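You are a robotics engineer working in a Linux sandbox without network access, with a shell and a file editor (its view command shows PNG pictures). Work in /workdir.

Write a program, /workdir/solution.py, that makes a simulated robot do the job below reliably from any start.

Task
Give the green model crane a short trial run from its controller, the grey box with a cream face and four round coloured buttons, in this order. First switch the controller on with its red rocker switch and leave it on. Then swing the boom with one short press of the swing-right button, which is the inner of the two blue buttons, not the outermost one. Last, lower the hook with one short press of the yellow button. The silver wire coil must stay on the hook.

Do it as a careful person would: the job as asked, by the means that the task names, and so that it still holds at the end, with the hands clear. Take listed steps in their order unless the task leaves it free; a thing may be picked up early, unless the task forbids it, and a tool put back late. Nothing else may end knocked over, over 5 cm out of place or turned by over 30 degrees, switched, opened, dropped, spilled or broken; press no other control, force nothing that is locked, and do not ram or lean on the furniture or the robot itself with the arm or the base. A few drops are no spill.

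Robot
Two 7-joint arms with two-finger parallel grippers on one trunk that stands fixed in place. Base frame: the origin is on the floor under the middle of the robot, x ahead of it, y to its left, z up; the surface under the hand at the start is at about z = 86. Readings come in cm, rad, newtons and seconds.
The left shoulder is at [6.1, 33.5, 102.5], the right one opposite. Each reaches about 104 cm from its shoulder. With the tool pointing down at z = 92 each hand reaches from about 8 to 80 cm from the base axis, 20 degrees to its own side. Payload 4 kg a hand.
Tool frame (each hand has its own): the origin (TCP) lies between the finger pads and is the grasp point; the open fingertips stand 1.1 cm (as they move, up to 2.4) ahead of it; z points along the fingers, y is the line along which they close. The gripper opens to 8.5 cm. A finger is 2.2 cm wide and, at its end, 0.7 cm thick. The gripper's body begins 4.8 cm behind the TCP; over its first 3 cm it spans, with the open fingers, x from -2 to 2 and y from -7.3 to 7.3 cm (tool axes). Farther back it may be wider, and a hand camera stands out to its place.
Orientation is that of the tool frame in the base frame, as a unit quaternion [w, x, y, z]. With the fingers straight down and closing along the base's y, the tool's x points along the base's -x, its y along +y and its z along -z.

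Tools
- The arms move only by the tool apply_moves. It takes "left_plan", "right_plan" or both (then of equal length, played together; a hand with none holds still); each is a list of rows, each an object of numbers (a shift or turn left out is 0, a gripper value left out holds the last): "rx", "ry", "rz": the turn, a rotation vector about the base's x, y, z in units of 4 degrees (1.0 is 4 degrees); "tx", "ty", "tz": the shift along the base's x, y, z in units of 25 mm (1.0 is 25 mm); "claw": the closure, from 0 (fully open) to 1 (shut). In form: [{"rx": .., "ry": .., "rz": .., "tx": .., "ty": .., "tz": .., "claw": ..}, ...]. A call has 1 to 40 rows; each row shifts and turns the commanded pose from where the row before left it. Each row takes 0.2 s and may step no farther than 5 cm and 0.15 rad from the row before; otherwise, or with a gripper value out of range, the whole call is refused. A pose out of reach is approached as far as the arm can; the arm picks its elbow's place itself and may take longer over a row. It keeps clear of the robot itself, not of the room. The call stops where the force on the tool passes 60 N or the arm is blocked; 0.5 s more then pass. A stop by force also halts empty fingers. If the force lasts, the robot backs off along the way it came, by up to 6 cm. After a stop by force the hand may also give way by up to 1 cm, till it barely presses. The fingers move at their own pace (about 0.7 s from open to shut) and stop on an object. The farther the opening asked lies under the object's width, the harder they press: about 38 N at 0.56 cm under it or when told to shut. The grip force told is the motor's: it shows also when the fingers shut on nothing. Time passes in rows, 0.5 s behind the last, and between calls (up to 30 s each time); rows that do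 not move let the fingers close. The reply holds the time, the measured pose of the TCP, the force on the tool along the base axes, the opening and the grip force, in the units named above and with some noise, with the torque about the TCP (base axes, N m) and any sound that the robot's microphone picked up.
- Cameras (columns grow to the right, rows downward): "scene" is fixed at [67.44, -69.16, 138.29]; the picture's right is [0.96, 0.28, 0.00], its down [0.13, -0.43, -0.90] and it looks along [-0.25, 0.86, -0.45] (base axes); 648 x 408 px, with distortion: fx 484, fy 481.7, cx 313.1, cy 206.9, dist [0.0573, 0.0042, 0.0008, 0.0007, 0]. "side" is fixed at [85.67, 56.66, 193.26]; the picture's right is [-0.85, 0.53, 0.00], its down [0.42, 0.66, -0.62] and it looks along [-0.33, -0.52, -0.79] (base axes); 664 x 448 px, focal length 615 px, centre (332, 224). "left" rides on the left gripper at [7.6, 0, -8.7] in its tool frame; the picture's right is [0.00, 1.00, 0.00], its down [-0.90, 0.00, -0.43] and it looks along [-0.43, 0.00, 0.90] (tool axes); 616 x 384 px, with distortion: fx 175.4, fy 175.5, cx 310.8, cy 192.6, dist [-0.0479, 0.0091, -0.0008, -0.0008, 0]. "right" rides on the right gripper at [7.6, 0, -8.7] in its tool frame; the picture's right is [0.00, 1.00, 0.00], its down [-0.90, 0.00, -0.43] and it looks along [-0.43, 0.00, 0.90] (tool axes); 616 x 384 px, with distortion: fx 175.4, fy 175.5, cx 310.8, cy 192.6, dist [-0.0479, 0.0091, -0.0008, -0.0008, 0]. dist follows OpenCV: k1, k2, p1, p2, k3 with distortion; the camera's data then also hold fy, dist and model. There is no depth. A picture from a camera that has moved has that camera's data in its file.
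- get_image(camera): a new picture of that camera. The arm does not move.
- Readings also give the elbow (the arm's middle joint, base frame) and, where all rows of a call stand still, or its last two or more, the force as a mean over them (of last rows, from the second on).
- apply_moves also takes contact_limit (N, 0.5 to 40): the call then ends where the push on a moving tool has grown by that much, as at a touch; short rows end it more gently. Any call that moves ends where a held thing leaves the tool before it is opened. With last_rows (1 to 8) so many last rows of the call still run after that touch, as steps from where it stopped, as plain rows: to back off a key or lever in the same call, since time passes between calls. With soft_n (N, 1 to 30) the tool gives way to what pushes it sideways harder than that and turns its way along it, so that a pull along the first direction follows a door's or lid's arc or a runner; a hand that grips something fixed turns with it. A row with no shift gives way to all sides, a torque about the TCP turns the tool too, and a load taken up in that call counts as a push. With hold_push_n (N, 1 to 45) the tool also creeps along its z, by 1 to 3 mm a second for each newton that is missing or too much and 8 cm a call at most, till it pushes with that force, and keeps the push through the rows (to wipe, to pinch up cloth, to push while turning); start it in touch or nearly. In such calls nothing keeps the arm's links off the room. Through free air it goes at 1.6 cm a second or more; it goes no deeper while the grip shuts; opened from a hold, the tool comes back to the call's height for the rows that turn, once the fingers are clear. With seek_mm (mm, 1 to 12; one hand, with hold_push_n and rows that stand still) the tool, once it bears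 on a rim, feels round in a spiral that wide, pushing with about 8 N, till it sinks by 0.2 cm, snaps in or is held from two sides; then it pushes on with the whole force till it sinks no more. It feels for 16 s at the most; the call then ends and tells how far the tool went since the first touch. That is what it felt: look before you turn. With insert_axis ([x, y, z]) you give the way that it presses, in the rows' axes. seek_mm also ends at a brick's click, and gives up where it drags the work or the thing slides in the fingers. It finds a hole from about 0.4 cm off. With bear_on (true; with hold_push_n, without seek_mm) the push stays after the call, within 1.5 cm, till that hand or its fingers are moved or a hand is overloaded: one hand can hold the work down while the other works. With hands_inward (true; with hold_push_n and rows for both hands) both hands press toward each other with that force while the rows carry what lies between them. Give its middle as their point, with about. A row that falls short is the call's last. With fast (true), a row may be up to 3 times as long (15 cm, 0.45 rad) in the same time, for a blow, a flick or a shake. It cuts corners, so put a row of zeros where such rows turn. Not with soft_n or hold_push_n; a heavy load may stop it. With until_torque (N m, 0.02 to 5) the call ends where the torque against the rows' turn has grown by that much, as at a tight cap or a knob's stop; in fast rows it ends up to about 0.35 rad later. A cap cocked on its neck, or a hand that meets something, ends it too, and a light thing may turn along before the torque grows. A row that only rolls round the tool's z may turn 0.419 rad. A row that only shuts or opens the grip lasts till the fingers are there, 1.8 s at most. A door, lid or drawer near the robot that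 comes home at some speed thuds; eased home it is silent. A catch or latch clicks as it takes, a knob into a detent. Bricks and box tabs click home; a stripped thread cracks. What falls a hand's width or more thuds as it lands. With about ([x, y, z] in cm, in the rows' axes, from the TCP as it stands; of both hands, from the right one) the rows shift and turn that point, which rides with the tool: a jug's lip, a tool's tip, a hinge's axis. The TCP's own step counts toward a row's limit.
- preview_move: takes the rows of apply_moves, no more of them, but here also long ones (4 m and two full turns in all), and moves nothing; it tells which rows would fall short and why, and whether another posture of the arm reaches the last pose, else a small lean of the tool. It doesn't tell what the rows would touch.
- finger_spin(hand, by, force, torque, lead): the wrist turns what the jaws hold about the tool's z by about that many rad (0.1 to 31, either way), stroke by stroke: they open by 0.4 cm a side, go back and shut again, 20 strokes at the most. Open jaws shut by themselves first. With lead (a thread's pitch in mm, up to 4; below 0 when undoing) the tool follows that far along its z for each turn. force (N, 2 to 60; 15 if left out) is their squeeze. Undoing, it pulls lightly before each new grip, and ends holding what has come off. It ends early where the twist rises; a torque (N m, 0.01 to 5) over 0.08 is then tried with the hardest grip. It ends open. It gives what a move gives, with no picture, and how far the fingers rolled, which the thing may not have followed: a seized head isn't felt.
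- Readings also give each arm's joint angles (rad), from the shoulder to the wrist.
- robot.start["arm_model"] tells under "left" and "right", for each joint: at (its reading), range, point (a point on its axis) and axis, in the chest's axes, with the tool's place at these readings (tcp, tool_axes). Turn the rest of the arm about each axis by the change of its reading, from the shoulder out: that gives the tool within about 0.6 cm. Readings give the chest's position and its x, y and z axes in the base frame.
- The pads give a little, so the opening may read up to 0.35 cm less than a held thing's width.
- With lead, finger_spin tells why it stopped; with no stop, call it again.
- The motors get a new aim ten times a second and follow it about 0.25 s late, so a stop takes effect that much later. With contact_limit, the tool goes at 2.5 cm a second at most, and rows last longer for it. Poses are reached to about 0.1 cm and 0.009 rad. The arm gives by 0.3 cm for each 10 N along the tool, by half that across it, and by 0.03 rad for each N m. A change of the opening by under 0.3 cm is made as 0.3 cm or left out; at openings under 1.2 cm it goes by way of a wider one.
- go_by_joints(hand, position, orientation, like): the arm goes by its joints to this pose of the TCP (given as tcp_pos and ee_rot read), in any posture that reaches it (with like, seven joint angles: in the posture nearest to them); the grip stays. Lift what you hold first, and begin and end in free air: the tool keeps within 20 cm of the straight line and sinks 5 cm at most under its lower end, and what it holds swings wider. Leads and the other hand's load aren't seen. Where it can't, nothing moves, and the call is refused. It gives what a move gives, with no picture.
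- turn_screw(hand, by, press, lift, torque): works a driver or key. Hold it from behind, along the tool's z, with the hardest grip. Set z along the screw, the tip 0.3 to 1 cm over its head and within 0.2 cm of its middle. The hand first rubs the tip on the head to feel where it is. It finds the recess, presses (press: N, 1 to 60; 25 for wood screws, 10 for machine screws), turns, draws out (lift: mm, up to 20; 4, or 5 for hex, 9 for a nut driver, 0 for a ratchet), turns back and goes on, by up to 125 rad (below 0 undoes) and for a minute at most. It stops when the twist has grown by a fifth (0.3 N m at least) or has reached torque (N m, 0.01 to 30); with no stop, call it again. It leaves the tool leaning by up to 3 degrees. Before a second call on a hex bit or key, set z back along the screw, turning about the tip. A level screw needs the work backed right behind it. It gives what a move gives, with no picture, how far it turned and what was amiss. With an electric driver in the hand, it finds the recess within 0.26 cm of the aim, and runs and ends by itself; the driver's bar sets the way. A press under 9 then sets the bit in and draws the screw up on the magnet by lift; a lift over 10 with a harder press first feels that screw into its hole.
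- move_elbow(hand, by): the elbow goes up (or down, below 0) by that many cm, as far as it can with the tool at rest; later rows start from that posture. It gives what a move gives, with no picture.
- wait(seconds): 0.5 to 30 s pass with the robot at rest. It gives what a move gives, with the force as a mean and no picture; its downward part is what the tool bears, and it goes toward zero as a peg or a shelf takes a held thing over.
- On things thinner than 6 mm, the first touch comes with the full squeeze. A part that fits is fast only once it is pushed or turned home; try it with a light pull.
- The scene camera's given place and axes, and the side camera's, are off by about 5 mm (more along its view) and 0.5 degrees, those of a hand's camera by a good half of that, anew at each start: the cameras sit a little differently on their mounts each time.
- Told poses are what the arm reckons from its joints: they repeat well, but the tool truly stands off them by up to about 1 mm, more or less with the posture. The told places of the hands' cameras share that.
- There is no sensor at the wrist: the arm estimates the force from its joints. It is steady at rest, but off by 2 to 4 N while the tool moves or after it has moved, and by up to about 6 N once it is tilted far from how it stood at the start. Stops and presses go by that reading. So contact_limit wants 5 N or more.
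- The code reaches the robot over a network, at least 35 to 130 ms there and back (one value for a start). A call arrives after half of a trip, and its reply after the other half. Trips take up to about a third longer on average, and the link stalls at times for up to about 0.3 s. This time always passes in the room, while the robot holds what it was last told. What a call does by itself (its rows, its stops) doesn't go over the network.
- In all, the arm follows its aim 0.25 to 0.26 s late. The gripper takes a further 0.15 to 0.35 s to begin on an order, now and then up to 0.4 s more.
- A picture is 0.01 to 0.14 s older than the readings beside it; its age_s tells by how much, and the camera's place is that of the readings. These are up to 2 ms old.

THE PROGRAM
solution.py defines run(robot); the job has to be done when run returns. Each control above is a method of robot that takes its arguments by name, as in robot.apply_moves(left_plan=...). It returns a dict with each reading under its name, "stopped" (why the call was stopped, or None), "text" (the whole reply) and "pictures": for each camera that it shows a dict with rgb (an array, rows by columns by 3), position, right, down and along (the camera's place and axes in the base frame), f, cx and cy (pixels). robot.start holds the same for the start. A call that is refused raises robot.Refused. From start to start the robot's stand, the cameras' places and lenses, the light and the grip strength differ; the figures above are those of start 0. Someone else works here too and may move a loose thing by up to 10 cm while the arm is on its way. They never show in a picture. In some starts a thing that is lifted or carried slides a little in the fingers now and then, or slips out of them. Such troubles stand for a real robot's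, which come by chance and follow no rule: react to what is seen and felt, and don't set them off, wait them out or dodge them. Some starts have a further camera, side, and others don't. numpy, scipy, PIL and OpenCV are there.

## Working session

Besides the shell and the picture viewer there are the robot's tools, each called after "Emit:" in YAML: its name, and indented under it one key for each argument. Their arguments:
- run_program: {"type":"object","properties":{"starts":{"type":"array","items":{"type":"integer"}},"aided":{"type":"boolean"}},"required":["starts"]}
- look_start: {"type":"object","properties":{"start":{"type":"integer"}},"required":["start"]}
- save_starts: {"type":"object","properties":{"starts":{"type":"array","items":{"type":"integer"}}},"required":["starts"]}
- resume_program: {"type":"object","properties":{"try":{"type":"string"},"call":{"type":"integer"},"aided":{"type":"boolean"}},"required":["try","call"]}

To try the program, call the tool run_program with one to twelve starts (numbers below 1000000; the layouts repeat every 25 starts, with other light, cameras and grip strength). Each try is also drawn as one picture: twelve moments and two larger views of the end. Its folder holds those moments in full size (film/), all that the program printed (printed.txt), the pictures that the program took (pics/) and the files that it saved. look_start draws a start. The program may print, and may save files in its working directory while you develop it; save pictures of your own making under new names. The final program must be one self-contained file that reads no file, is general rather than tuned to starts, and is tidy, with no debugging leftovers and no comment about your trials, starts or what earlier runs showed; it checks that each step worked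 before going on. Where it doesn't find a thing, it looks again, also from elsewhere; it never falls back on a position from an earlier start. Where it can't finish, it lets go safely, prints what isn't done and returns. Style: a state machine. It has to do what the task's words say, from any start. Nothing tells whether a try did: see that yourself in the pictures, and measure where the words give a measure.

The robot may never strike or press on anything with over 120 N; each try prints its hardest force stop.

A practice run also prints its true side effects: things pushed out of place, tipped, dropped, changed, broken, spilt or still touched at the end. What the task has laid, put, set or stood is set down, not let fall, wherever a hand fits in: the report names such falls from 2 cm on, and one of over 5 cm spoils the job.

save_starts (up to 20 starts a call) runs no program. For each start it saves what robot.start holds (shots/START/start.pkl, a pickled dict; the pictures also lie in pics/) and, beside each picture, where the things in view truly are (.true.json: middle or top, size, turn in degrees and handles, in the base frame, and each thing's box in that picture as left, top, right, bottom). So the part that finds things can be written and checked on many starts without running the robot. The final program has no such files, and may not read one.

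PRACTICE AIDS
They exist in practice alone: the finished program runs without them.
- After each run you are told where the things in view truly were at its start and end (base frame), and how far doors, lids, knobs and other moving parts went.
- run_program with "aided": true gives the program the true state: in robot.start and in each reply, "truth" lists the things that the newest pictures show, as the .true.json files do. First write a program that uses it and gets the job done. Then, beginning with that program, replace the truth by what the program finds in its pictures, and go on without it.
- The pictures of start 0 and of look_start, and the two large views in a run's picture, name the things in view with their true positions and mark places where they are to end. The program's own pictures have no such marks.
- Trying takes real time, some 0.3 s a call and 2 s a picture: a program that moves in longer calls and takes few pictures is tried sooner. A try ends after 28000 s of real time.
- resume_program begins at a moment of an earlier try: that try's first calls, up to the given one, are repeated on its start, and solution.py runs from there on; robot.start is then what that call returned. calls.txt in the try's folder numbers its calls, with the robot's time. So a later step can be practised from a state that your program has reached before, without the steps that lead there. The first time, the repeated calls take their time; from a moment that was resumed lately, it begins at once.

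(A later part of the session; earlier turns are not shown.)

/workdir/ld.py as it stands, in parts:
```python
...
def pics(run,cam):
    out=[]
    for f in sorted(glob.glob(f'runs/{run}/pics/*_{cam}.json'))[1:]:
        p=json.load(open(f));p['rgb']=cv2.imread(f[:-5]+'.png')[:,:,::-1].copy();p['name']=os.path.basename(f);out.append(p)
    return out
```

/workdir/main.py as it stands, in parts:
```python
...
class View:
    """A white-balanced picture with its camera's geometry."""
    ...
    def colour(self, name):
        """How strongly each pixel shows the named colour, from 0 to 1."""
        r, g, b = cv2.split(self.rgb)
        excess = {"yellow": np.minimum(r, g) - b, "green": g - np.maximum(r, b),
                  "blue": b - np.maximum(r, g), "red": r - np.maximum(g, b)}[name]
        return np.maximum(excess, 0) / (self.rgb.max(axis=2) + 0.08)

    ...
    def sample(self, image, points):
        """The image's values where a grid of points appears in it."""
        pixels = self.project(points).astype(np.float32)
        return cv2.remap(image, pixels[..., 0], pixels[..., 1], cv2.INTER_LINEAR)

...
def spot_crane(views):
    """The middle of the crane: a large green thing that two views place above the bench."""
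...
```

```bash
cd /workdir && cat main.py
```

```text
"""Trial run of the model crane: switch its controller on, swing the boom right, lower the hook.

One hand presses the controls with its shut fingertips and aims with its own camera. The other
hand holds its camera in front of the crane and sees whether each press had its effect.
Lengths are in cm, in the base frame unless said otherwise.
"""
from dataclasses import dataclass
from enum import Enum, auto

import cv2
import numpy as np
from scipy.optimize import least_squares
from scipy.spatial.transform import Rotation

HANDS = ("left", "right")
SIDE = {"left": 1.0, "right": -1.0}
UP = np.array([0.0, 0.0, 1.0])
BENCH_Z = 86.0

# The controller's face, from its middle: x from the buttons to the rocker, y along the buttons.
BOX_HEIGHT = 4.0
BUTTON_HEIGHT = 0.6
BUTTON_RADIUS = 0.85
HOOK_DOWN, HOOK_UP = (-1.6, -5.2), (-1.6, -2.2)
SWING_RIGHT, SWING_LEFT = (-1.6, 2.2), (-1.6, 5.2)
ROCKER, ROCKER_ON_END, LAMP = (2.1, 5.0), (2.1, 4.0), (2.1, 2.2)
ROCKER_ON_HEIGHT = 0.5
BUTTONS = (("yellow", HOOK_DOWN), ("green", HOOK_UP), ("blue", SWING_RIGHT), ("blue", SWING_LEFT))
MARKS = BUTTONS + (("red", ROCKER),)

# The shut fingers lean forward and press with the edge of their end that faces the camera.
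FINGER_EDGE = np.array([1.1, 0.0, 2.4])
FINGERS_THICKNESS = 1.4
EDGE_SETBACK = 0.4
PRESS_LEANS = (20.0, 28.0, 36.0)
HOVER = 3.0
STROKE_START = 0.7
STROKE_DEPTHS = (0.8, 1.1, 1.4)
STROKE_HOLD_ROWS = 2
ROCKER_FORCES = (8.0, 11.0, 14.0)

# Places to look over the bench from: TCP ahead, to the hand's own side, above the bench; lean.
SURVEY_POSES = ((42.0, 17.0, 26.0, 50.0), (46.0, 12.0, 32.0, 35.0), (42.0, 32.0, 26.0, 50.0))
WATCH_LEAN = 45.0
WATCH_DISTANCES = (16.0, 20.0)
WATCH_HEIGHT = 12.5
COIL_SPAN = (2.0, 4.8)


class Unfinished(Exception):
    """The job cannot safely go on."""


# --------------------------------------------------------------------------- pictures

class View:
    """A white-balanced picture with its camera's geometry."""

    def __init__(self, picture):
        rgb = picture["rgb"].astype(np.float32)
        grey = rgb.mean(axis=2)
        white = np.median(rgb[grey >= np.percentile(grey, 80)], axis=0)
        self.rgb = rgb / np.maximum(white, 1.0)
        self.grey = self.rgb.mean(axis=2)
        self.position = np.array(picture["position"], float)
        self.axes = np.array([picture["right"], picture["down"], picture["along"]], float)
        self.focal = np.array([picture["f"], picture.get("fy", picture["f"])], float)
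        self.centre = np.array([picture["cx"], picture["cy"]], float)
        self.dist = np.array(picture.get("dist", np.zeros(5)), float)

    def colour(self, name):
        """How strongly each pixel shows the named colour, from 0 to 1."""
        r, g, b = cv2.split(self.rgb)
        excess = {"yellow": np.minimum(r, g) - b, "green": g - np.maximum(r, b),
                  "blue": b - np.maximum(r, g), "red": r - np.maximum(g, b)}[name]
        return np.maximum(excess, 0) / (self.rgb.max(axis=2) + 0.08)

    def project(self, points):
        local = (np.asarray(points, float) - self.position) @ self.axes.T
        depth = np.maximum(local[..., 2], 1e-3)
        x, y = np.clip(local[..., 0] / depth, -4, 4), np.clip(local[..., 1] / depth, -4, 4)
        k1, k2, p1, p2, k3 = self.dist
        r2 = x * x + y * y
        radial = 1 + r2 * (k1 + r2 * (k2 + r2 * k3))
        bent = np.stack([x * radial + 2 * p1 * x * y + p2 * (r2 + 2 * x * x),
                         y * radial + 2 * p2 * x * y + p1 * (r2 + 2 * y * y)], axis=-1)
        return np.where(local[..., 2:] > 0, bent * self.focal + self.centre, -1e3)

    def ray(self, pixel):
        bent = ((np.asarray(pixel, float) - self.centre) / self.focal).reshape(1, 1, 2)
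        direction = np.append(cv2.undistortPoints(bent, np.eye(3), self.dist), 1.0) @ self.axes
        return direction / np.linalg.norm(direction)

    def sample(self, image, points):
        """The image's values where a grid of points appears in it."""
        pixels = self.project(points).astype(np.float32)
        return cv2.remap(image, pixels[..., 0], pixels[..., 1], cv2.INTER_LINEAR)

    def correct_mount(self, offset):
        """Moves the camera by an offset given in its own axes."""
        self.position = self.position + offset @ self.axes


def level_grid(centre, half_size, cell):
    """Points on a level square about the centre; rows run along x, columns along y."""
    steps = np.arange(-half_size, half_size + cell / 2, cell)
    x, y = np.meshgrid(steps, steps, indexing="ij")
    return np.asarray(centre, float) + np.stack([x, y, np.zeros_like(x)], axis=-1)


def blobs(mask):
    """The connected parts of a mask as arrays of (column, row), the largest first."""
    count, labels = cv2.connectedComponents(mask.astype(np.uint8))
    rows, columns = np.nonzero(labels)
    pixels, owner = np.stack([columns, rows], axis=1), labels[rows, columns]
    return sorted((pixels[owner == k] for k in range(1, count)), key=len, reverse=True)


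def mount_offset(view, edge):
    """How far the hand camera sits off its told place, across its sight of the fingers' edge.

    The shut fingertips show as a grey block between two black shoulders. The result, in the
    camera's axes, is None where that block does not stand out against a brighter ground.
    """
    zoom, reach, search = 4, 40, 16
    expected = view.project(edge)
    half = view.focal[0] * FINGERS_THICKNESS / 2 / ((edge - view.position) @ view.axes[2])
    window = cv2.getRectSubPix(view.grey, (2 * reach, 2 * reach), tuple(map(float, expected)))
    sums = cv2.integral(cv2.resize(window, None, fx=zoom, fy=zoom))
    shifts = np.arange(-search * zoom, search * zoom + 1)
    v, u = np.meshgrid(reach * zoom + shifts, reach * zoom + shifts, indexing="ij")

    def mean(rows, columns):
        """The mean brightness of a box, given in half widths of the block from its edge's middle."""
        (top, bottom), (left, right) = np.round(np.sort([rows, columns]) * half * zoom).astype(int)
        total = (sums[v + bottom, u + right] - sums[v + top, u + right]
                 - sums[v + bottom, u + left] + sums[v + top, u + left])
        return total / ((bottom - top) * (right - left))

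    outline = [mean((-0.3, 0), (-1, 1)) - mean((0, 0.3), (-1, 1))]
    shoulders = []
    for side in (-1, 1):
        outline.append(mean((0, 0.4), (side, 1.3 * side)) - mean((0, 0.4), (side, 0.7 * side)))
        shoulders.append(mean((1.1, 1.6), (0.3 * side, 0.9 * side)) - mean((1.1, 1.6), (1.3 * side, 1.7 * side)))
    valid = (np.min(outline, axis=0) > 0.1) & (np.min(shoulders, axis=0) > 0.04)
    if not valid.any():
        return None
    row, column = np.unravel_index(np.argmax(np.sum(outline, axis=0) * valid), valid.shape)
    seen = view.ray(expected + np.array([shifts[column], shifts[row]]) / zoom)
    sight = edge - view.position
    return view.axes @ (sight - seen * (sight @ seen))


# --------------------------------------------------------------------------- the controller

@dataclass
class Panel:
    """The controller's face: its middle and its turn about the vertical."""
    middle: np.ndarray
    yaw: float

    def point(self, place, height=0.0):
        return self.middle + Rotation.from_euler("z", self.yaw).apply([*place, height])


def spot_panel(view):
    """Searches the bench for the pattern of coloured controls. Returns (score, panel or None)."""
    cell = 0.3
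    grid = level_grid([60.0, 0.0, BENCH_Z + BOX_HEIGHT + BUTTON_HEIGHT / 2], 48.0, cell)
    spots = {}
    for name in {name for name, _ in MARKS}:
        plan = view.sample(view.colour(name), grid)
        peak = cv2.GaussianBlur(plan, (0, 0), 0.4 / cell) - cv2.GaussianBlur(plan, (0, 0), 1.6 / cell)
        spots[name] = np.tanh(np.maximum(peak, 0) / 0.08)
    best_score, best = 0.0, None
    for yaw in np.radians(np.arange(-180, 180, 4)):
        turned = Panel(np.zeros(3), yaw)
        score = sum(np.roll(spots[name], -np.round(turned.point(place)[:2] / cell).astype(int), (0, 1))
                    for name, place in MARKS)
        at = np.unravel_index(np.argmax(score), score.shape)
        if score[at] > max(best_score, 3.2):
            best_score, best = float(score[at]), Panel(grid[at] - UP * BUTTON_HEIGHT / 2, yaw)
    return best_score, best


def button_pixel(view, name, near):
    """The pixel in the middle of the whole button of that colour near a point, or None."""
    cell = 0.06
    grid = level_grid(near, 2.1, cell)
    plan = cv2.GaussianBlur(view.sample(view.colour(name), grid), (0, 0), 1.5)
    inner = np.linalg.norm(grid - near, axis=-1) < BUTTON_RADIUS
    ground, peak = np.percentile(plan, 30), np.percentile(plan[inner], 65)
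    if peak - ground < 0.08:
        return None
    parts = [b for b in blobs(plan > (ground + peak) / 2) if inner[b[:, 1], b[:, 0]].mean() > 0.3]
    if not parts or not 0.75 < len(parts[0]) * cell ** 2 / (np.pi * BUTTON_RADIUS ** 2) < 2.0:
        return None
    return view.project(grid[parts[0][:, 1], parts[0][:, 0]].mean(axis=0))


def measure_panel(view):
    """The panel fitted to its four buttons in a close picture, or None."""
    _, panel = spot_panel(view)
    if panel is None:
        return None

    def middles(pose):
        return [Panel(pose[:3], pose[3]).point(place, BUTTON_HEIGHT / 2) for _, place in BUTTONS]

    pose = np.append(panel.middle, panel.yaw)
    for _ in range(2):
        seen = [button_pixel(view, name, near) for (name, _), near in zip(BUTTONS, middles(pose))]
        if any(pixel is None for pixel in seen):
            return None
        fit = least_squares(lambda p: (view.project(middles(p)) - seen).ravel(), pose)
        pose = fit.x
    return Panel(pose[:3], pose[3]) if np.abs(fit.fun).max() < 2.0 else None


def lamp_level(view, panel):
    """The lamp's darkest red against that of the face round it: unlit, it is a dark spot."""
    middle = panel.point(LAMP, 0.1)
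    grid = level_grid(middle, 0.8, 0.05)
    distance = np.linalg.norm(grid - middle, axis=-1)
    red = view.sample(view.rgb[..., 0], grid)
    return np.percentile(red[distance < 0.3], 15) / max(np.median(red[distance > 0.6]), 1e-3)


# --------------------------------------------------------------------------- the crane

def green_parts(view):
    return blobs(cv2.GaussianBlur(view.colour("green"), (0, 0), 0.7) > 0.1)


def spot_crane(views):
    """The middle of the crane: a large green thing that two views place above the bench."""
    sights = [(view, view.ray(part.mean(axis=0)), len(part))
              for view in views for part in green_parts(view)[:3]]
    best_area, best = 3.0, None
    for k, (one, ray_one, pixels_one) in enumerate(sights):
        for two, ray_two, pixels_two in sights[:k]:
            if one is two or ray_one @ ray_two > 0.99:
                continue
            (a, b), *_ = np.linalg.lstsq(np.stack([ray_one, -ray_two], axis=1),
                                         two.position - one.position, rcond=None)
            ends = one.position + a * ray_one, two.position + b * ray_two
            middle = np.mean(ends, axis=0)
            area = min(pixels_one * (a * ray_one @ one.axes[2] / one.focal[0]) ** 2,
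                       pixels_two * (b * ray_two @ two.axes[2] / two.focal[0]) ** 2)
            if (min(a, b) > 10 and np.linalg.norm(ends[0] - ends[1]) < 2.5
                    and 6 < middle[2] - BENCH_Z < 16 and area > best_area):
                best_area, best = area, middle
    return best


class CraneSight:
    """The watcher's picture, laid on an upright plane through the crane.

    `tip` and `block` are the boom's tip and the green hook block as (leftward, upward) on that
    plane, or None where they are not seen.
    """
    CELL = 0.1

    def __init__(self, view, crane):
        steps = np.arange(-12.0, 12.0, self.CELL)
        self.places = np.stack(np.meshgrid(steps, steps), axis=-1)
        grid = crane + np.concatenate([np.zeros_like(self.places[..., :1]), self.places], axis=-1)
        grey = view.sample(view.grey, grid)
        self.grey = grey / max(np.median(grey), 1e-3)
        green = cv2.GaussianBlur(view.sample(view.colour("green"), grid), (0, 0), 1.5)
        self.tip = self.block = None
        parts = blobs(cv2.morphologyEx((green > 0.05).astype(np.uint8), cv2.MORPH_CLOSE, np.ones((7, 7))))
        if not parts:
            return
        boom = self.places[parts[0][:, 1], parts[0][:, 0]]
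        if np.ptp(boom[:, 1]) < 6:
            return
        self.tip = boom[boom[:, 1] > boom[:, 1].max() - 0.8].mean(axis=0)
        below = self.tip - self.places
        green[parts[0][:, 1], parts[0][:, 0]] = 0
        green *= (np.abs(below[..., 0]) < 1.0) & (below[..., 1] > 3) & (below[..., 1] < 13)
        if green.max() > 0.035:
            block = blobs(green > 0.6 * green.max())[0]
            self.block = self.places[block[:, 1], block[:, 0]].mean(axis=0)

    def coil_area(self, earlier):
        """The area (cm2) below the hook that differs from each of the earlier sights."""
        below = self.block - self.places
        zone = (np.abs(below[..., 0]) < 1.4) & (below[..., 1] > COIL_SPAN[0]) & (below[..., 1] < COIL_SPAN[1])
        change = np.min([np.abs(cv2.GaussianBlur(self.grey - sight.grey, (0, 0), 1.0))
                         for sight in earlier], axis=0)
        return np.count_nonzero(change[zone] > 0.1) * self.CELL ** 2


def boom_travel(before, after):
    """How far the boom's tip has moved in the picture, or None if that cannot be seen."""
    if before is None or after is None or before.tip is None or after.tip is None:
        return None
    return float(np.linalg.norm(after.tip - before.tip))


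def hook_travel(before, after):
    """How far the hook has gone down, or None if that cannot be seen."""
    if before is None or after is None or before.block is None or after.block is None:
        return None
    return float(before.block[1] - after.block[1])


# --------------------------------------------------------------------------- the arms

def tool_turn(lean, yaw=0.0):
    """Fingers down, leaned forward by `lean` degrees, then turned by `yaw` rad about the vertical."""
    return Rotation.from_euler("yz", [np.pi - np.radians(lean), yaw])


def plan_row(shift=(0, 0, 0), turn=(0, 0, 0)):
    values = [*(np.asarray(shift) / 2.5), *(np.degrees(turn) / 4)]
    return dict(zip(("tx", "ty", "tz", "rx", "ry", "rz"), map(float, values)))


class Arms:
    """Straight moves of the hands, with the newest readings."""

    def __init__(self, robot):
        self.robot = robot
        self.readings = robot.start

    def pose(self, hand):
        w, x, y, z = self.readings[f"{hand}_ee_rot"]
        return np.array(self.readings[f"{hand}_tcp_pos"], float), Rotation.from_quat([x, y, z, w])

    def edge(self, hand):
        position, turn = self.pose(hand)
        return position + turn.apply(FINGER_EDGE)

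    def way_to(self, hand, position, turn):
        now, turned = self.pose(hand)
        return position - now, (turn * turned.inv()).as_rotvec()

    def reaches(self, hand, position, turn):
        row = plan_row(*self.way_to(hand, position, turn))
        return "short" not in self.robot.preview_move(**{f"{hand}_plan": [row]})["text"]

    def play(self, plans, **options):
        self.readings = self.robot.apply_moves(
            **{f"{hand}_plan": rows for hand, rows in plans.items()}, **options)
        return self.readings

    def move(self, goals, claw=None):
        """Takes each named hand to its (position, turn), and checks that nothing stopped it."""
        ways = {hand: self.way_to(hand, *goal) for hand, goal in goals.items()}
        count = max(int(max(np.linalg.norm(shift) / 2.5, np.linalg.norm(turn) / 0.1)) + 1
                    for shift, turn in ways.values())
        count = min(count, 38) if claw is None else min(max(count, 6), 38)
        grip = {} if claw is None else {"claw": claw}
        plans = {hand: [{**plan_row(shift / count, turn / count), **grip}] * count + [plan_row()] * 2
                 for hand, (shift, turn) in ways.items()}
        if self.play(plans)["stopped"]:
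            raise Unfinished(f"a move was stopped: {self.readings['stopped']}")

    def wait(self, seconds):
        self.readings = self.robot.wait(seconds=seconds)

    def look(self, camera):
        return View(self.robot.get_image(camera=camera)["pictures"][camera])


# --------------------------------------------------------------------------- the job

class State(Enum):
    SURVEY = auto()
    POST_WATCHER = auto()
    APPROACH = auto()
    SWITCH_ON = auto()
    SWING_BOOM = auto()
    LOWER_HOOK = auto()
    INSPECT = auto()
    WITHDRAW = auto()
    END = auto()


class TrialRun:
    """The state machine; the method of each state returns the next state."""

    def __init__(self, robot):
        self.robot = robot
        self.arms = Arms(robot)
        self.home = {hand: self.arms.pose(hand) for hand in HANDS}
        self.fixed_cameras = [name for name in robot.start["pictures"] if name not in HANDS]
        self.presser, self.watcher = HANDS
        self.panel = self.crane = None
        self.lean = PRESS_LEANS[0]
        self.mount_offsets = []
        self.face_z = None
        self.sights = []
        self.to_do = {State.SWITCH_ON: "switch the controller on",
                      State.SWING_BOOM: "swing the boom",
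                      State.LOWER_HOOK: "lower the hook",
                      State.INSPECT: "confirm that the controller is on and the coil on the hook",
                      State.WITHDRAW: "take the hands clear"}

    def run(self):
        steps = {State.SURVEY: self.survey, State.POST_WATCHER: self.post_watcher,
                 State.APPROACH: self.approach, State.SWITCH_ON: self.switch_on,
                 State.SWING_BOOM: self.swing_boom, State.LOWER_HOOK: self.lower_hook,
                 State.INSPECT: self.inspect, State.WITHDRAW: self.withdraw}
        state = State.SURVEY
        while state is not State.END:
            try:
                following = steps[state]()
                self.to_do.pop(state, None)
            except (Unfinished, self.robot.Refused) as trouble:
                print(f"Stopped in {state.name}: {trouble}")
                following = State.END if state is State.WITHDRAW else State.WITHDRAW
            state = following
        print("Not done: " + "; ".join(self.to_do.values()) if self.to_do else "Trial run done.")

    # ---- states

    def survey(self):
        views = [View(self.robot.start["pictures"][name]) for name in self.fixed_cameras]
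        hand_views = []
        for ahead, aside, height, lean in SURVEY_POSES:
            self.arms.move({hand: (np.array([ahead, SIDE[hand] * aside, BENCH_Z + height]), tool_turn(lean))
                            for hand in HANDS}, claw=0.0)
            hand_views += [self.arms.look(hand) for hand in HANDS]
            self.panel = self.best_panel(hand_views[-2:]) or self.panel or self.best_panel(views)
            self.crane = spot_crane(hand_views)
            if self.crane is None:
                self.crane = spot_crane(hand_views + views)
            if self.panel is not None and self.crane is not None:
                break
        if self.panel is None:
            raise Unfinished("the controller was not found")
        if self.crane is None:
            print("The crane was not found; the presses are checked by their clicks alone.")
            return State.APPROACH
        if self.crane[1] > self.panel.middle[1]:
            self.presser, self.watcher = self.watcher, self.presser
        return State.POST_WATCHER

    def post_watcher(self):
        for distance in WATCH_DISTANCES:
            position = np.array([self.crane[0] - distance, self.crane[1], BENCH_Z + WATCH_HEIGHT])
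            self.arms.move({self.watcher: (position, tool_turn(WATCH_LEAN))})
            if self.watch_crane().block is not None:
                break
        return State.APPROACH

    def approach(self):
        self.choose_lean()
        turn = self.press_turn()
        for back, height in ((22.0, 8.0), (2.0, 7.0)):
            edge = self.panel.middle + [-back, 0.0, height]
            self.arms.move({self.presser: (edge - turn.apply(FINGER_EDGE), turn)}, claw=1.0)
            view = self.presser_view()
            self.panel = measure_panel(view) or self.best_panel([view]) or self.panel
        if self.arms.readings[f"{self.presser}_opening"] > 0.4:
            raise Unfinished("the fingers did not shut")
        return State.SWITCH_ON

    def switch_on(self):
        self.hover_over(ROCKER_ON_END)
        for force in ROCKER_FORCES:
            self.push_rocker(force)
            if self.lamp_is_lit():
                return State.SWING_BOOM
        raise Unfinished("the controller's lamp stays dark")

    def swing_boom(self):
        self.press_once(SWING_RIGHT, "boom", boom_travel)
        return State.LOWER_HOOK

    def lower_hook(self):
        self.press_once(HOOK_DOWN, "hook", hook_travel)
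        return State.INSPECT

    def inspect(self):
        if not self.lamp_is_lit():
            raise Unfinished("the controller's lamp has gone out")
        sight = self.watch_crane()
        if sight is None or sight.block is None:
            raise Unfinished("the hook cannot be seen")
        area = sight.coil_area(self.sights)
        print(f"Coil: {area:.1f} cm2 seen under the hook.")
        if area < 0.25:
            raise Unfinished("no coil is seen on the hook")
        return State.WITHDRAW

    def withdraw(self):
        for hand in (self.presser, self.watcher):
            position, turn = self.arms.pose(hand)
            clear = position + [-4.0, 0.0, 0.0]
            clear[2] = max(position[2], BENCH_Z + 20.0)
            self.arms.move({hand: (clear, turn)})
        self.arms.move(self.home)
        return State.END

    # ---- seeing

    @staticmethod
    def best_panel(views):
        return max((spot_panel(view) for view in views), key=lambda found: found[0], default=(0, None))[1]

    def lamp_is_lit(self):
        view = self.hover_over(ROCKER_ON_END)
        return lamp_level(view, self.panel) > 0.85

    def watch_crane(self):
        return None if self.crane is None else CraneSight(self.arms.look(self.watcher), self.crane)

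    def presser_view(self):
        """A picture of the pressing hand, its camera's place corrected by the fingertips in it."""
        view = self.arms.look(self.presser)
        offset = mount_offset(view, self.arms.edge(self.presser))
        if offset is not None:
            self.mount_offsets.append(offset)
        if self.mount_offsets:
            view.correct_mount(np.median(self.mount_offsets, axis=0))
        return view

    def search_again(self, view):
        """Finds a controller that the close picture does not show whole, backing off if need be."""
        panel = self.best_panel([view])
        for _ in range(2):
            if panel is not None and np.linalg.norm(panel.middle - self.panel.middle) > 1.0:
                break
            position, turn = self.arms.pose(self.presser)
            self.arms.move({self.presser: (position + [-4.0, 0.0, 7.0], turn)})
            panel = self.best_panel([self.presser_view()])
            if panel is not None:
                break
        panel = panel or self.best_panel([self.arms.look(name) for name in self.fixed_cameras])
        if panel is None:
            raise Unfinished("the controller is no longer seen")
        return panel

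    # ---- pressing

    def press_turn(self):
        """The fingers close along the row of buttons and lean away from the robot."""
        return tool_turn(self.lean, (self.panel.yaw + np.pi / 2) % np.pi - np.pi / 2)

    def press_pose(self, place, height):
        """The TCP's pose with the fingers' edge that high over the top of a control."""
        turn = self.press_turn()
        forward = turn.apply([0.0, 0.0, 1.0]) * [1, 1, 0]
        edge = self.panel.point(place) - EDGE_SETBACK * forward / np.linalg.norm(forward)
        edge[2] = (edge[2] if self.face_z is None else self.face_z) + BUTTON_HEIGHT + height
        return edge - turn.apply(FINGER_EDGE), turn

    def choose_lean(self):
        for self.lean in PRESS_LEANS:
            if all(self.arms.reaches(self.presser, *self.press_pose(place, HOVER))
                   for place in (ROCKER_ON_END, SWING_RIGHT, HOOK_DOWN)):
                return
        raise Unfinished("the controller is out of reach")

    def hover_over(self, place):
        """Holds the fingertips over a control until a fresh picture confirms it; returns that."""
        for _ in range(7):
            self.arms.move({self.presser: self.press_pose(place, HOVER)})
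            view = self.presser_view()
            panel = measure_panel(view)
            self.panel = panel or self.search_again(view)
            shift, turn = self.arms.way_to(self.presser, *self.press_pose(place, HOVER))
            if panel is not None and np.linalg.norm(shift) < 0.6 and np.linalg.norm(turn) < 0.1:
                return view
            if np.linalg.norm(shift) > 2.0:
                self.choose_lean()
        raise Unfinished("the fingers could not be lined up with the control")

    def push_rocker(self, force):
        """Pushes the rocker's ON end down to its stop, which also gives the face's true height."""
        start, _ = self.arms.way_to(self.presser, *self.press_pose(ROCKER_ON_END, 1.2))
        rows = [plan_row(start)] + [plan_row(-0.15 * UP)] * 20
        reply = self.arms.play({self.presser: rows}, contact_limit=force)
        felt = self.arms.edge(self.presser)[2] - ROCKER_ON_HEIGHT
        if reply["stopped"] and abs(felt - self.panel.middle[2]) < 1.0:
            self.face_z = felt
        self.arms.play({self.presser: [plan_row(HOVER / 2 * UP)] * 2})

    def stroke(self, place, depth):
        """Down, a moment's hold and up again in one call, so that no delay lengthens the press."""
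        start, _ = self.arms.way_to(self.presser, *self.press_pose(place, STROKE_START))
        lifts = [0.0, -STROKE_START, -depth] + [0.0] * STROKE_HOLD_ROWS + [depth, HOVER / 2, HOVER / 2]
        rows = [plan_row(start / 2)] * 2 + [plan_row(lift * UP) for lift in lifts]
        reply = self.arms.play({self.presser: rows})
        if reply["stopped"]:
            raise Unfinished(f"the press was stopped: {reply['stopped']}")
        return "click" in str(reply.get("heard"))

    def press_once(self, place, part, travel):
        """One press of a button. It is tried anew only if it neither clicked nor moved the crane."""
        for depth in STROKE_DEPTHS:
            before = self.watch_crane()
            self.hover_over(place)
            clicked = self.stroke(place, depth)
            self.arms.wait(3.0)
            moved = travel(before, self.watch_crane())
            if clicked or (moved is not None and moved > 0.2):
                break
        else:
            raise Unfinished(f"the button for the {part} did not go down")
        self.sights.append(before)
        if moved is None:
            print(f"The button clicked; the {part} could not be seen.")
        elif moved > 0.2:
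            print(f"The {part} moved by {moved:.1f} cm in the picture.")
        else:
            raise Unfinished(f"the button clicked, but the {part} did not move")


def run(robot):
    TrialRun(robot).run()
```

```bash
cd /workdir && cat ev.py ld.py dbg.py && ls runs/ && ls runs/009_start5 runs/009_start5/pics && cat runs/009_start5/printed.txt runs/009_start9/printed.txt
```

```text
from ld import *
import main as S, sys, glob
C={0:(60.8,2.2),1:(60.8,-2.8),2:(65.8,2.2),3:(65.8,-2.8)}
def edge_of(v):
    M=np.array([[0,1,0],[-0.9029,0,-0.4298],[-0.4298,0,0.9029]]);T=v.axes.T@M
    return v.position+T@(S.FINGER_EDGE-np.array([7.6,0,-8.7]))
np.set_printoptions(precision=2,suppress=True,linewidth=200)
for d in sorted(glob.glob(f'runs/{sys.argv[1]}_start*'),key=lambda d:int(d.split('start')[1])):
    run=d[5:];s=int(run.split('start')[1]);L=pics(run,'left');R=pics(run,'right')
    cr=S.spot_crane([S.View(L[0]),S.View(R[0])])
    offs=[S.mount_offset(S.View(p),edge_of(S.View(p))) for p in L[1:]];ok=np.array([o for o in offs if o is not None])
    E=[];lamp=[]
    for p in L[2:]:
        v=S.View(p)
        if len(ok): v.correct_mount(np.median(ok,0))
        m=S.measure_panel(v)
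        if m is None: lamp.append(-1);continue
        c=min((np.array([*c,90.]) for c in C.values()),key=lambda c:np.linalg.norm(c-m.middle))
        E.append(m.middle-c);lamp.append(S.lamp_level(v,m))
    sg=[S.CraneSight(S.View(p),cr) for p in R[-5:]] if cr is not None else []
    f=lambda x:None if x is None else round(x,2)
    print(s,''.join('-' if o is None else '+' for o in offs),np.median(ok,0)[:2] if len(ok) else '',f(float(np.ptp(ok,axis=0).max())) if len(ok) else '','err',E[1],'moved',(E[-1]-E[1])[:2],'lamp',np.array(lamp)[[0,1,2,-1]],
      'boom',f(S.boom_travel(sg[0],sg[1])),f(S.boom_travel(sg[2],sg[3])),'hook',f(S.hook_travel(sg[2],sg[3])),f(S.hook_travel(sg[3],sg[4])),'coil',f(sg[4].coil_area([sg[0],sg[2]])) if sg[4].block is not None else None)
import json,glob,cv2,numpy as np,os
def pics(run,cam):
    out=[]
    for f in sorted(glob.glob(f'runs/{run}/pics/*_{cam}.json'))[1:]:
        p=json.load(open(f));p['rgb']=cv2.imread(f[:-5]+'.png')[:,:,::-1].copy();p['name']=os.path.basename(f);out.append(p)
    return out
from ld import *
import solution as S, sys
C={0:(60.8,2.2),1:(60.8,-2.8),2:(65.8,2.2),3:(65.8,-2.8)}
def edge_of(v):
    # tool axes from the camera's nominal mount
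    M=np.array([[0,1,0],[-0.9029,0,-0.4298],[-0.4298,0,0.9029]]);T=v.axes.T@M
    return v.position+T@(S.FINGER_EDGE-np.array([7.6,0,-8.7]))
if __name__=='__main__':
  rows=[];tips=[]
  for s in range(4):
    L=pics(f'007_start{s}','left');R=pics(f'007_start{s}','right')
    cr=S.spot_crane([S.View(L[0]),S.View(R[0])])
    row=[]
    for p in (R[1],R[-1]):
        v=S.View(p);steps=np.arange(-12.0,12.0,.1);pl=np.stack(np.meshgrid(steps,steps),-1);g=cr+np.concatenate([pl[...,:1]*0,pl],-1)
        row+= [np.clip(v.sample(v.rgb,g)*230,0,255)[::-1,::-1],np.repeat(np.clip(v.sample(v.colour('green'),g)*1000,0,255)[::-1,::-1,None],3,2)]
    rows.append(np.hstack(row));t=[]
    for p in L[1:]:
        v=S.View(p);e=edge_of(v);o=S.mount_offset(v,e);raw=S.measure_panel(v)
        u=v.project(e);w=cv2.resize(cv2.getRectSubPix(p['rgb'],(40,30),tuple(map(float,u))),None,fx=3.4,fy=3.4)
        t.append(w)
        c=np.array([*C[s],90.]);msg=''
        if raw is not None:
            m=raw.point(S.LAMP,0.1);g=S.level_grid(m,.8,.05);d=np.linalg.norm(g-m,axis=-1);pa=v.sample(v.rgb,g)
            msg=f"raw {np.round(raw.middle-c,2)} yaw {np.degrees(raw.yaw):.1f} lamp {np.round(np.median(pa[d<.25],0)/np.median(pa[d>.6],0),2)}"
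        print(s,p['name'][:3],None if o is None else np.round(o,2),msg)
    tips.append(np.hstack(t[:7]))
  cv2.imwrite('v/a.png',cv2.resize(np.vstack(rows+[cv2.resize(np.vstack(tips),(960,400))]).astype(np.uint8)[:,:,::-1],None,fx=1.2,fy=1.2))
002_start0
003_start0
004_start0
005_start0
005_start1
005_start2
005_start3
006_start3
007_start0
007_start1
007_start2
007_start3
008_start3
009_start11
009_start2
009_start3
009_start5
009_start8
009_start9
runs/009_start5:
calls.txt
film
film.png
pics
printed.txt
solution.py

runs/009_start5/pics:
000_left.json
000_left.png
000_right.json
000_right.png
000_scene.json
000_scene.png
000_side.json
000_side.png
002_left.json
002_left.png
003_right.json
003_right.png
006_right.json
006_right.png
011_left.json
011_left.png
014_left.json
014_left.png
016_left.json
016_left.png
021_left.json
021_left.png
022_right.json
022_right.png
024_left.json
024_left.png
028_right.json
028_right.png
029_right.json
029_right.png
032_left.json
032_left.png
036_right.json
036_right.png
038_left.json
038_left.png
039_right.json
039_right.png
The boom moved by 5.3 cm in the picture.
The button clicked; the hook could not be seen.
Stopped in INSPECT: the hook cannot be seen
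Not done: confirm that the controller is on and the coil on the hook
The boom moved by 1.2 cm in the picture.
The hook moved by 1.1 cm in the picture.
Stopped in INSPECT: the hook cannot be seen
Not done: confirm that the controller is on and the coil on the hook
```

```bash
cd /workdir && cat > cr.py <<'E'
from ld import *
import main as S, sys
rows=[]
for run in sys.argv[1:]:
    L=pics(run,'left');R=pics(run,'right')
    cr=S.spot_crane([S.View(L[0]),S.View(R[0])])
    row=[]
    for p in (R[-5],R[-4],R[-1]):
        v=S.View(p);steps=np.arange(-12.0,12.0,.1);pl=np.stack(np.meshgrid(steps,steps),-1);g=cr+np.concatenate([pl[...,:1]*0,pl],-1)
        row+= [np.clip(v.sample(v.rgb,g)*230,0,255)[::-1,::-1][:,30:210],np.repeat(np.clip(v.sample(v.colour('green'),g)*1500,0,255)[::-1,::-1,None],3,2)[:,30:210]]
    rows.append(np.hstack(row));print(run,cr)
cv2.imwrite('v/a.png',cv2.resize(np.vstack(rows).astype(np.uint8)[:,:,::-1],None,fx=1.5,fy=1.5))
E
python3 cr.py 009_start5 009_start9 009_start2
```

```text
009_start5 [ 71.53752571 -30.01915776  94.81817024]
009_start9 [ 70.31995945 -29.49784234  95.73745107]
009_start2 [ 75.55348305 -24.38451508  95.45067673]
```

View /workdir/v/a.png

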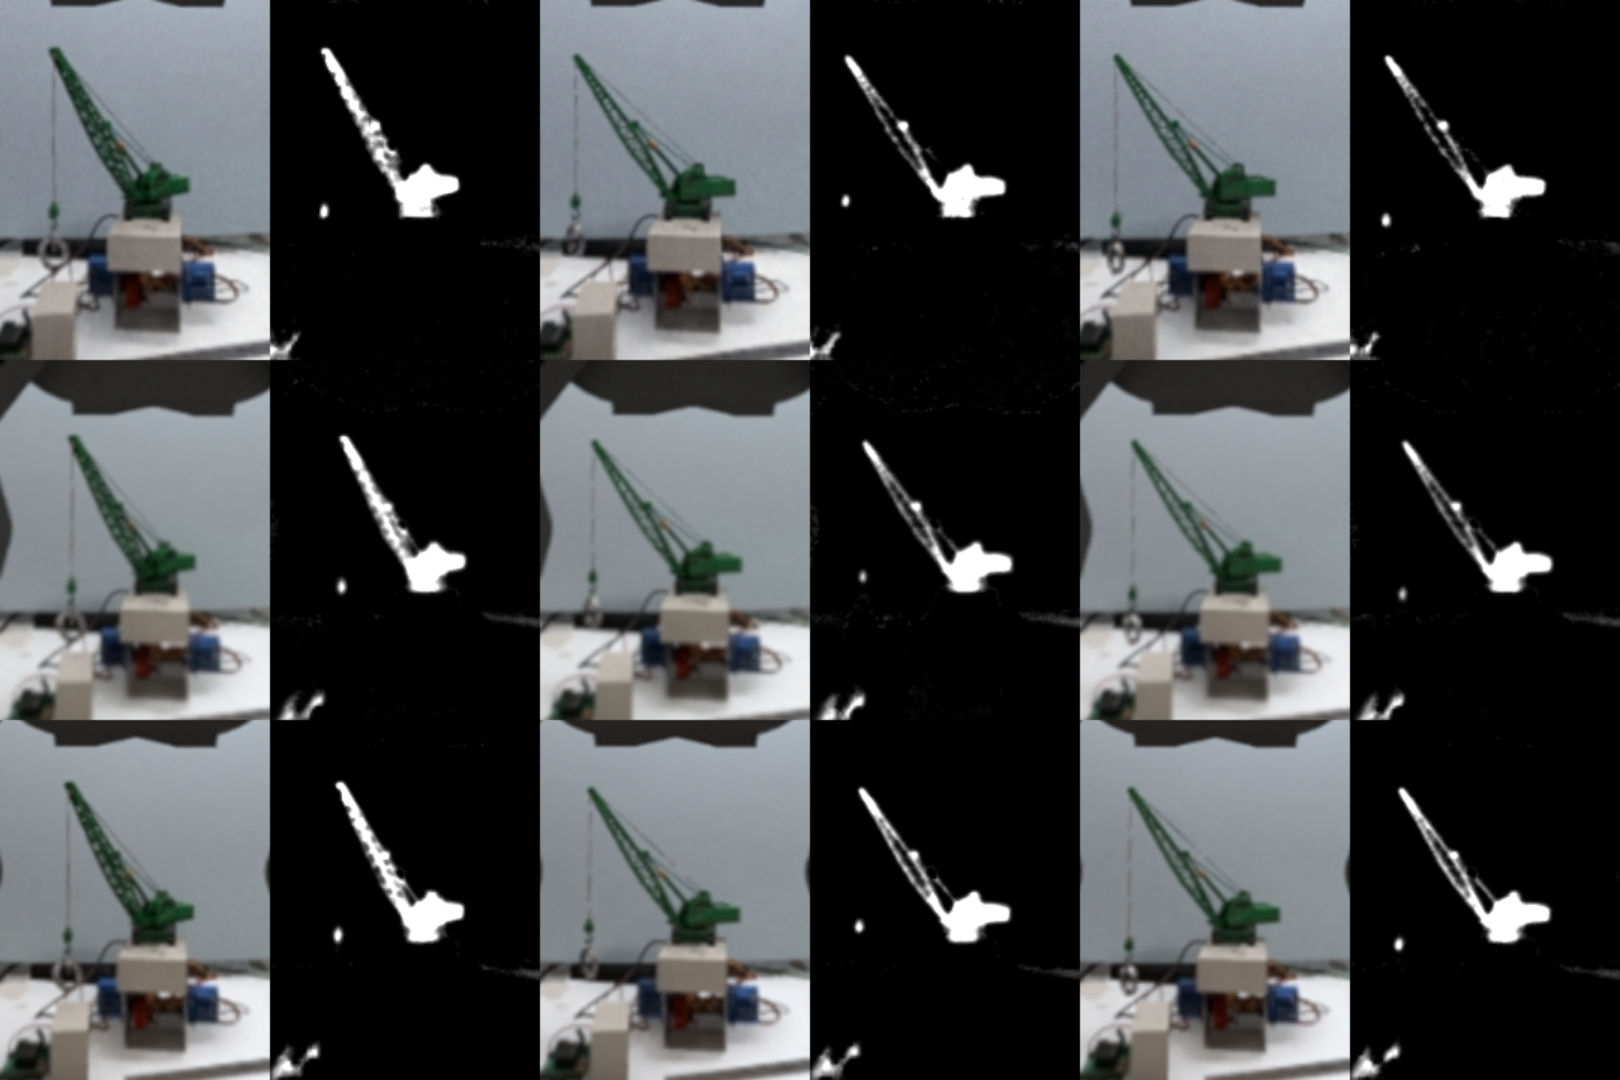

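View /workdir/runs/009_start5/pics/039_right.png

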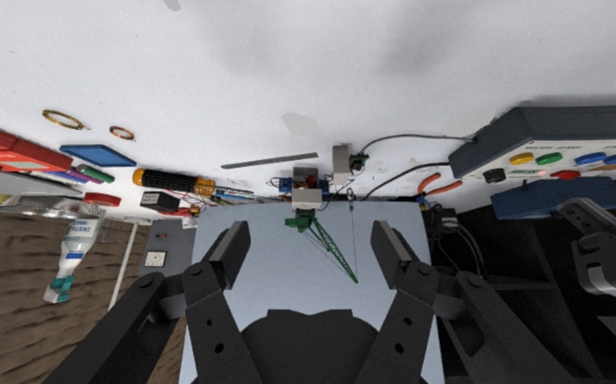

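```bash
cd /workdir && cat > cr.py <<'E'
from ld import *
import main as S, sys
rows=[]
for run in sys.argv[1:]:
    L=pics(run,'left');R=pics(run,'right')
    cr=S.spot_crane([S.View(L[0]),S.View(R[0])])
    row=[]
    for p in (R[-5],R[-4],R[-1]):
        v=S.View(p);steps=np.arange(-12.0,12.0,.1);pl=np.stack(np.meshgrid(steps,steps),-1);g=cr+np.concatenate([pl[...,:1]*0,pl],-1)
        rgb=v.sample(v.rgb,g);r_,g_,b_=cv2.split(rgb)
        ex=np.minimum(g_-r_,g_-(r_+b_)/2)
        ex=cv2.GaussianBlur(ex,(0,0),1.5)
        ex-=np.median(ex)
        row+= [np.repeat(np.clip(ex*3000+20,0,255)[::-1,::-1,None],3,2)[:,30:210]]
    rows.append(np.hstack(row));print(run,cr)
im=np.vstack([np.hstack(rows[i:i+2]) for i in range(0,len(rows),2)])
cv2.imwrite('v/a.png',cv2.resize(im.astype(np.uint8)[:,:,::-1],None,fx=1.2,fy=1.2))
E
python3 cr.py 009_start5 009_start9 009_start2 009_start3 009_start8 009_start11 007_start0 007_start1
```

```text
009_start5 [ 71.53752571 -30.01915776  94.81817024]
009_start9 [ 70.31995945 -29.49784234  95.73745107]
009_start2 [ 75.55348305 -24.38451508  95.45067673]
009_start3 [ 77.21616844 -30.17810641  95.41375888]
009_start8 [ 71.58250812 -24.69541812  95.00946198]
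009_start11 [ 76.10703073 -29.64224064  94.88517036]
007_start0 [ 70.91994199 -24.72330701  95.19945453]
007_start1 [ 72.17185717 -30.81163591  94.89850548]
```

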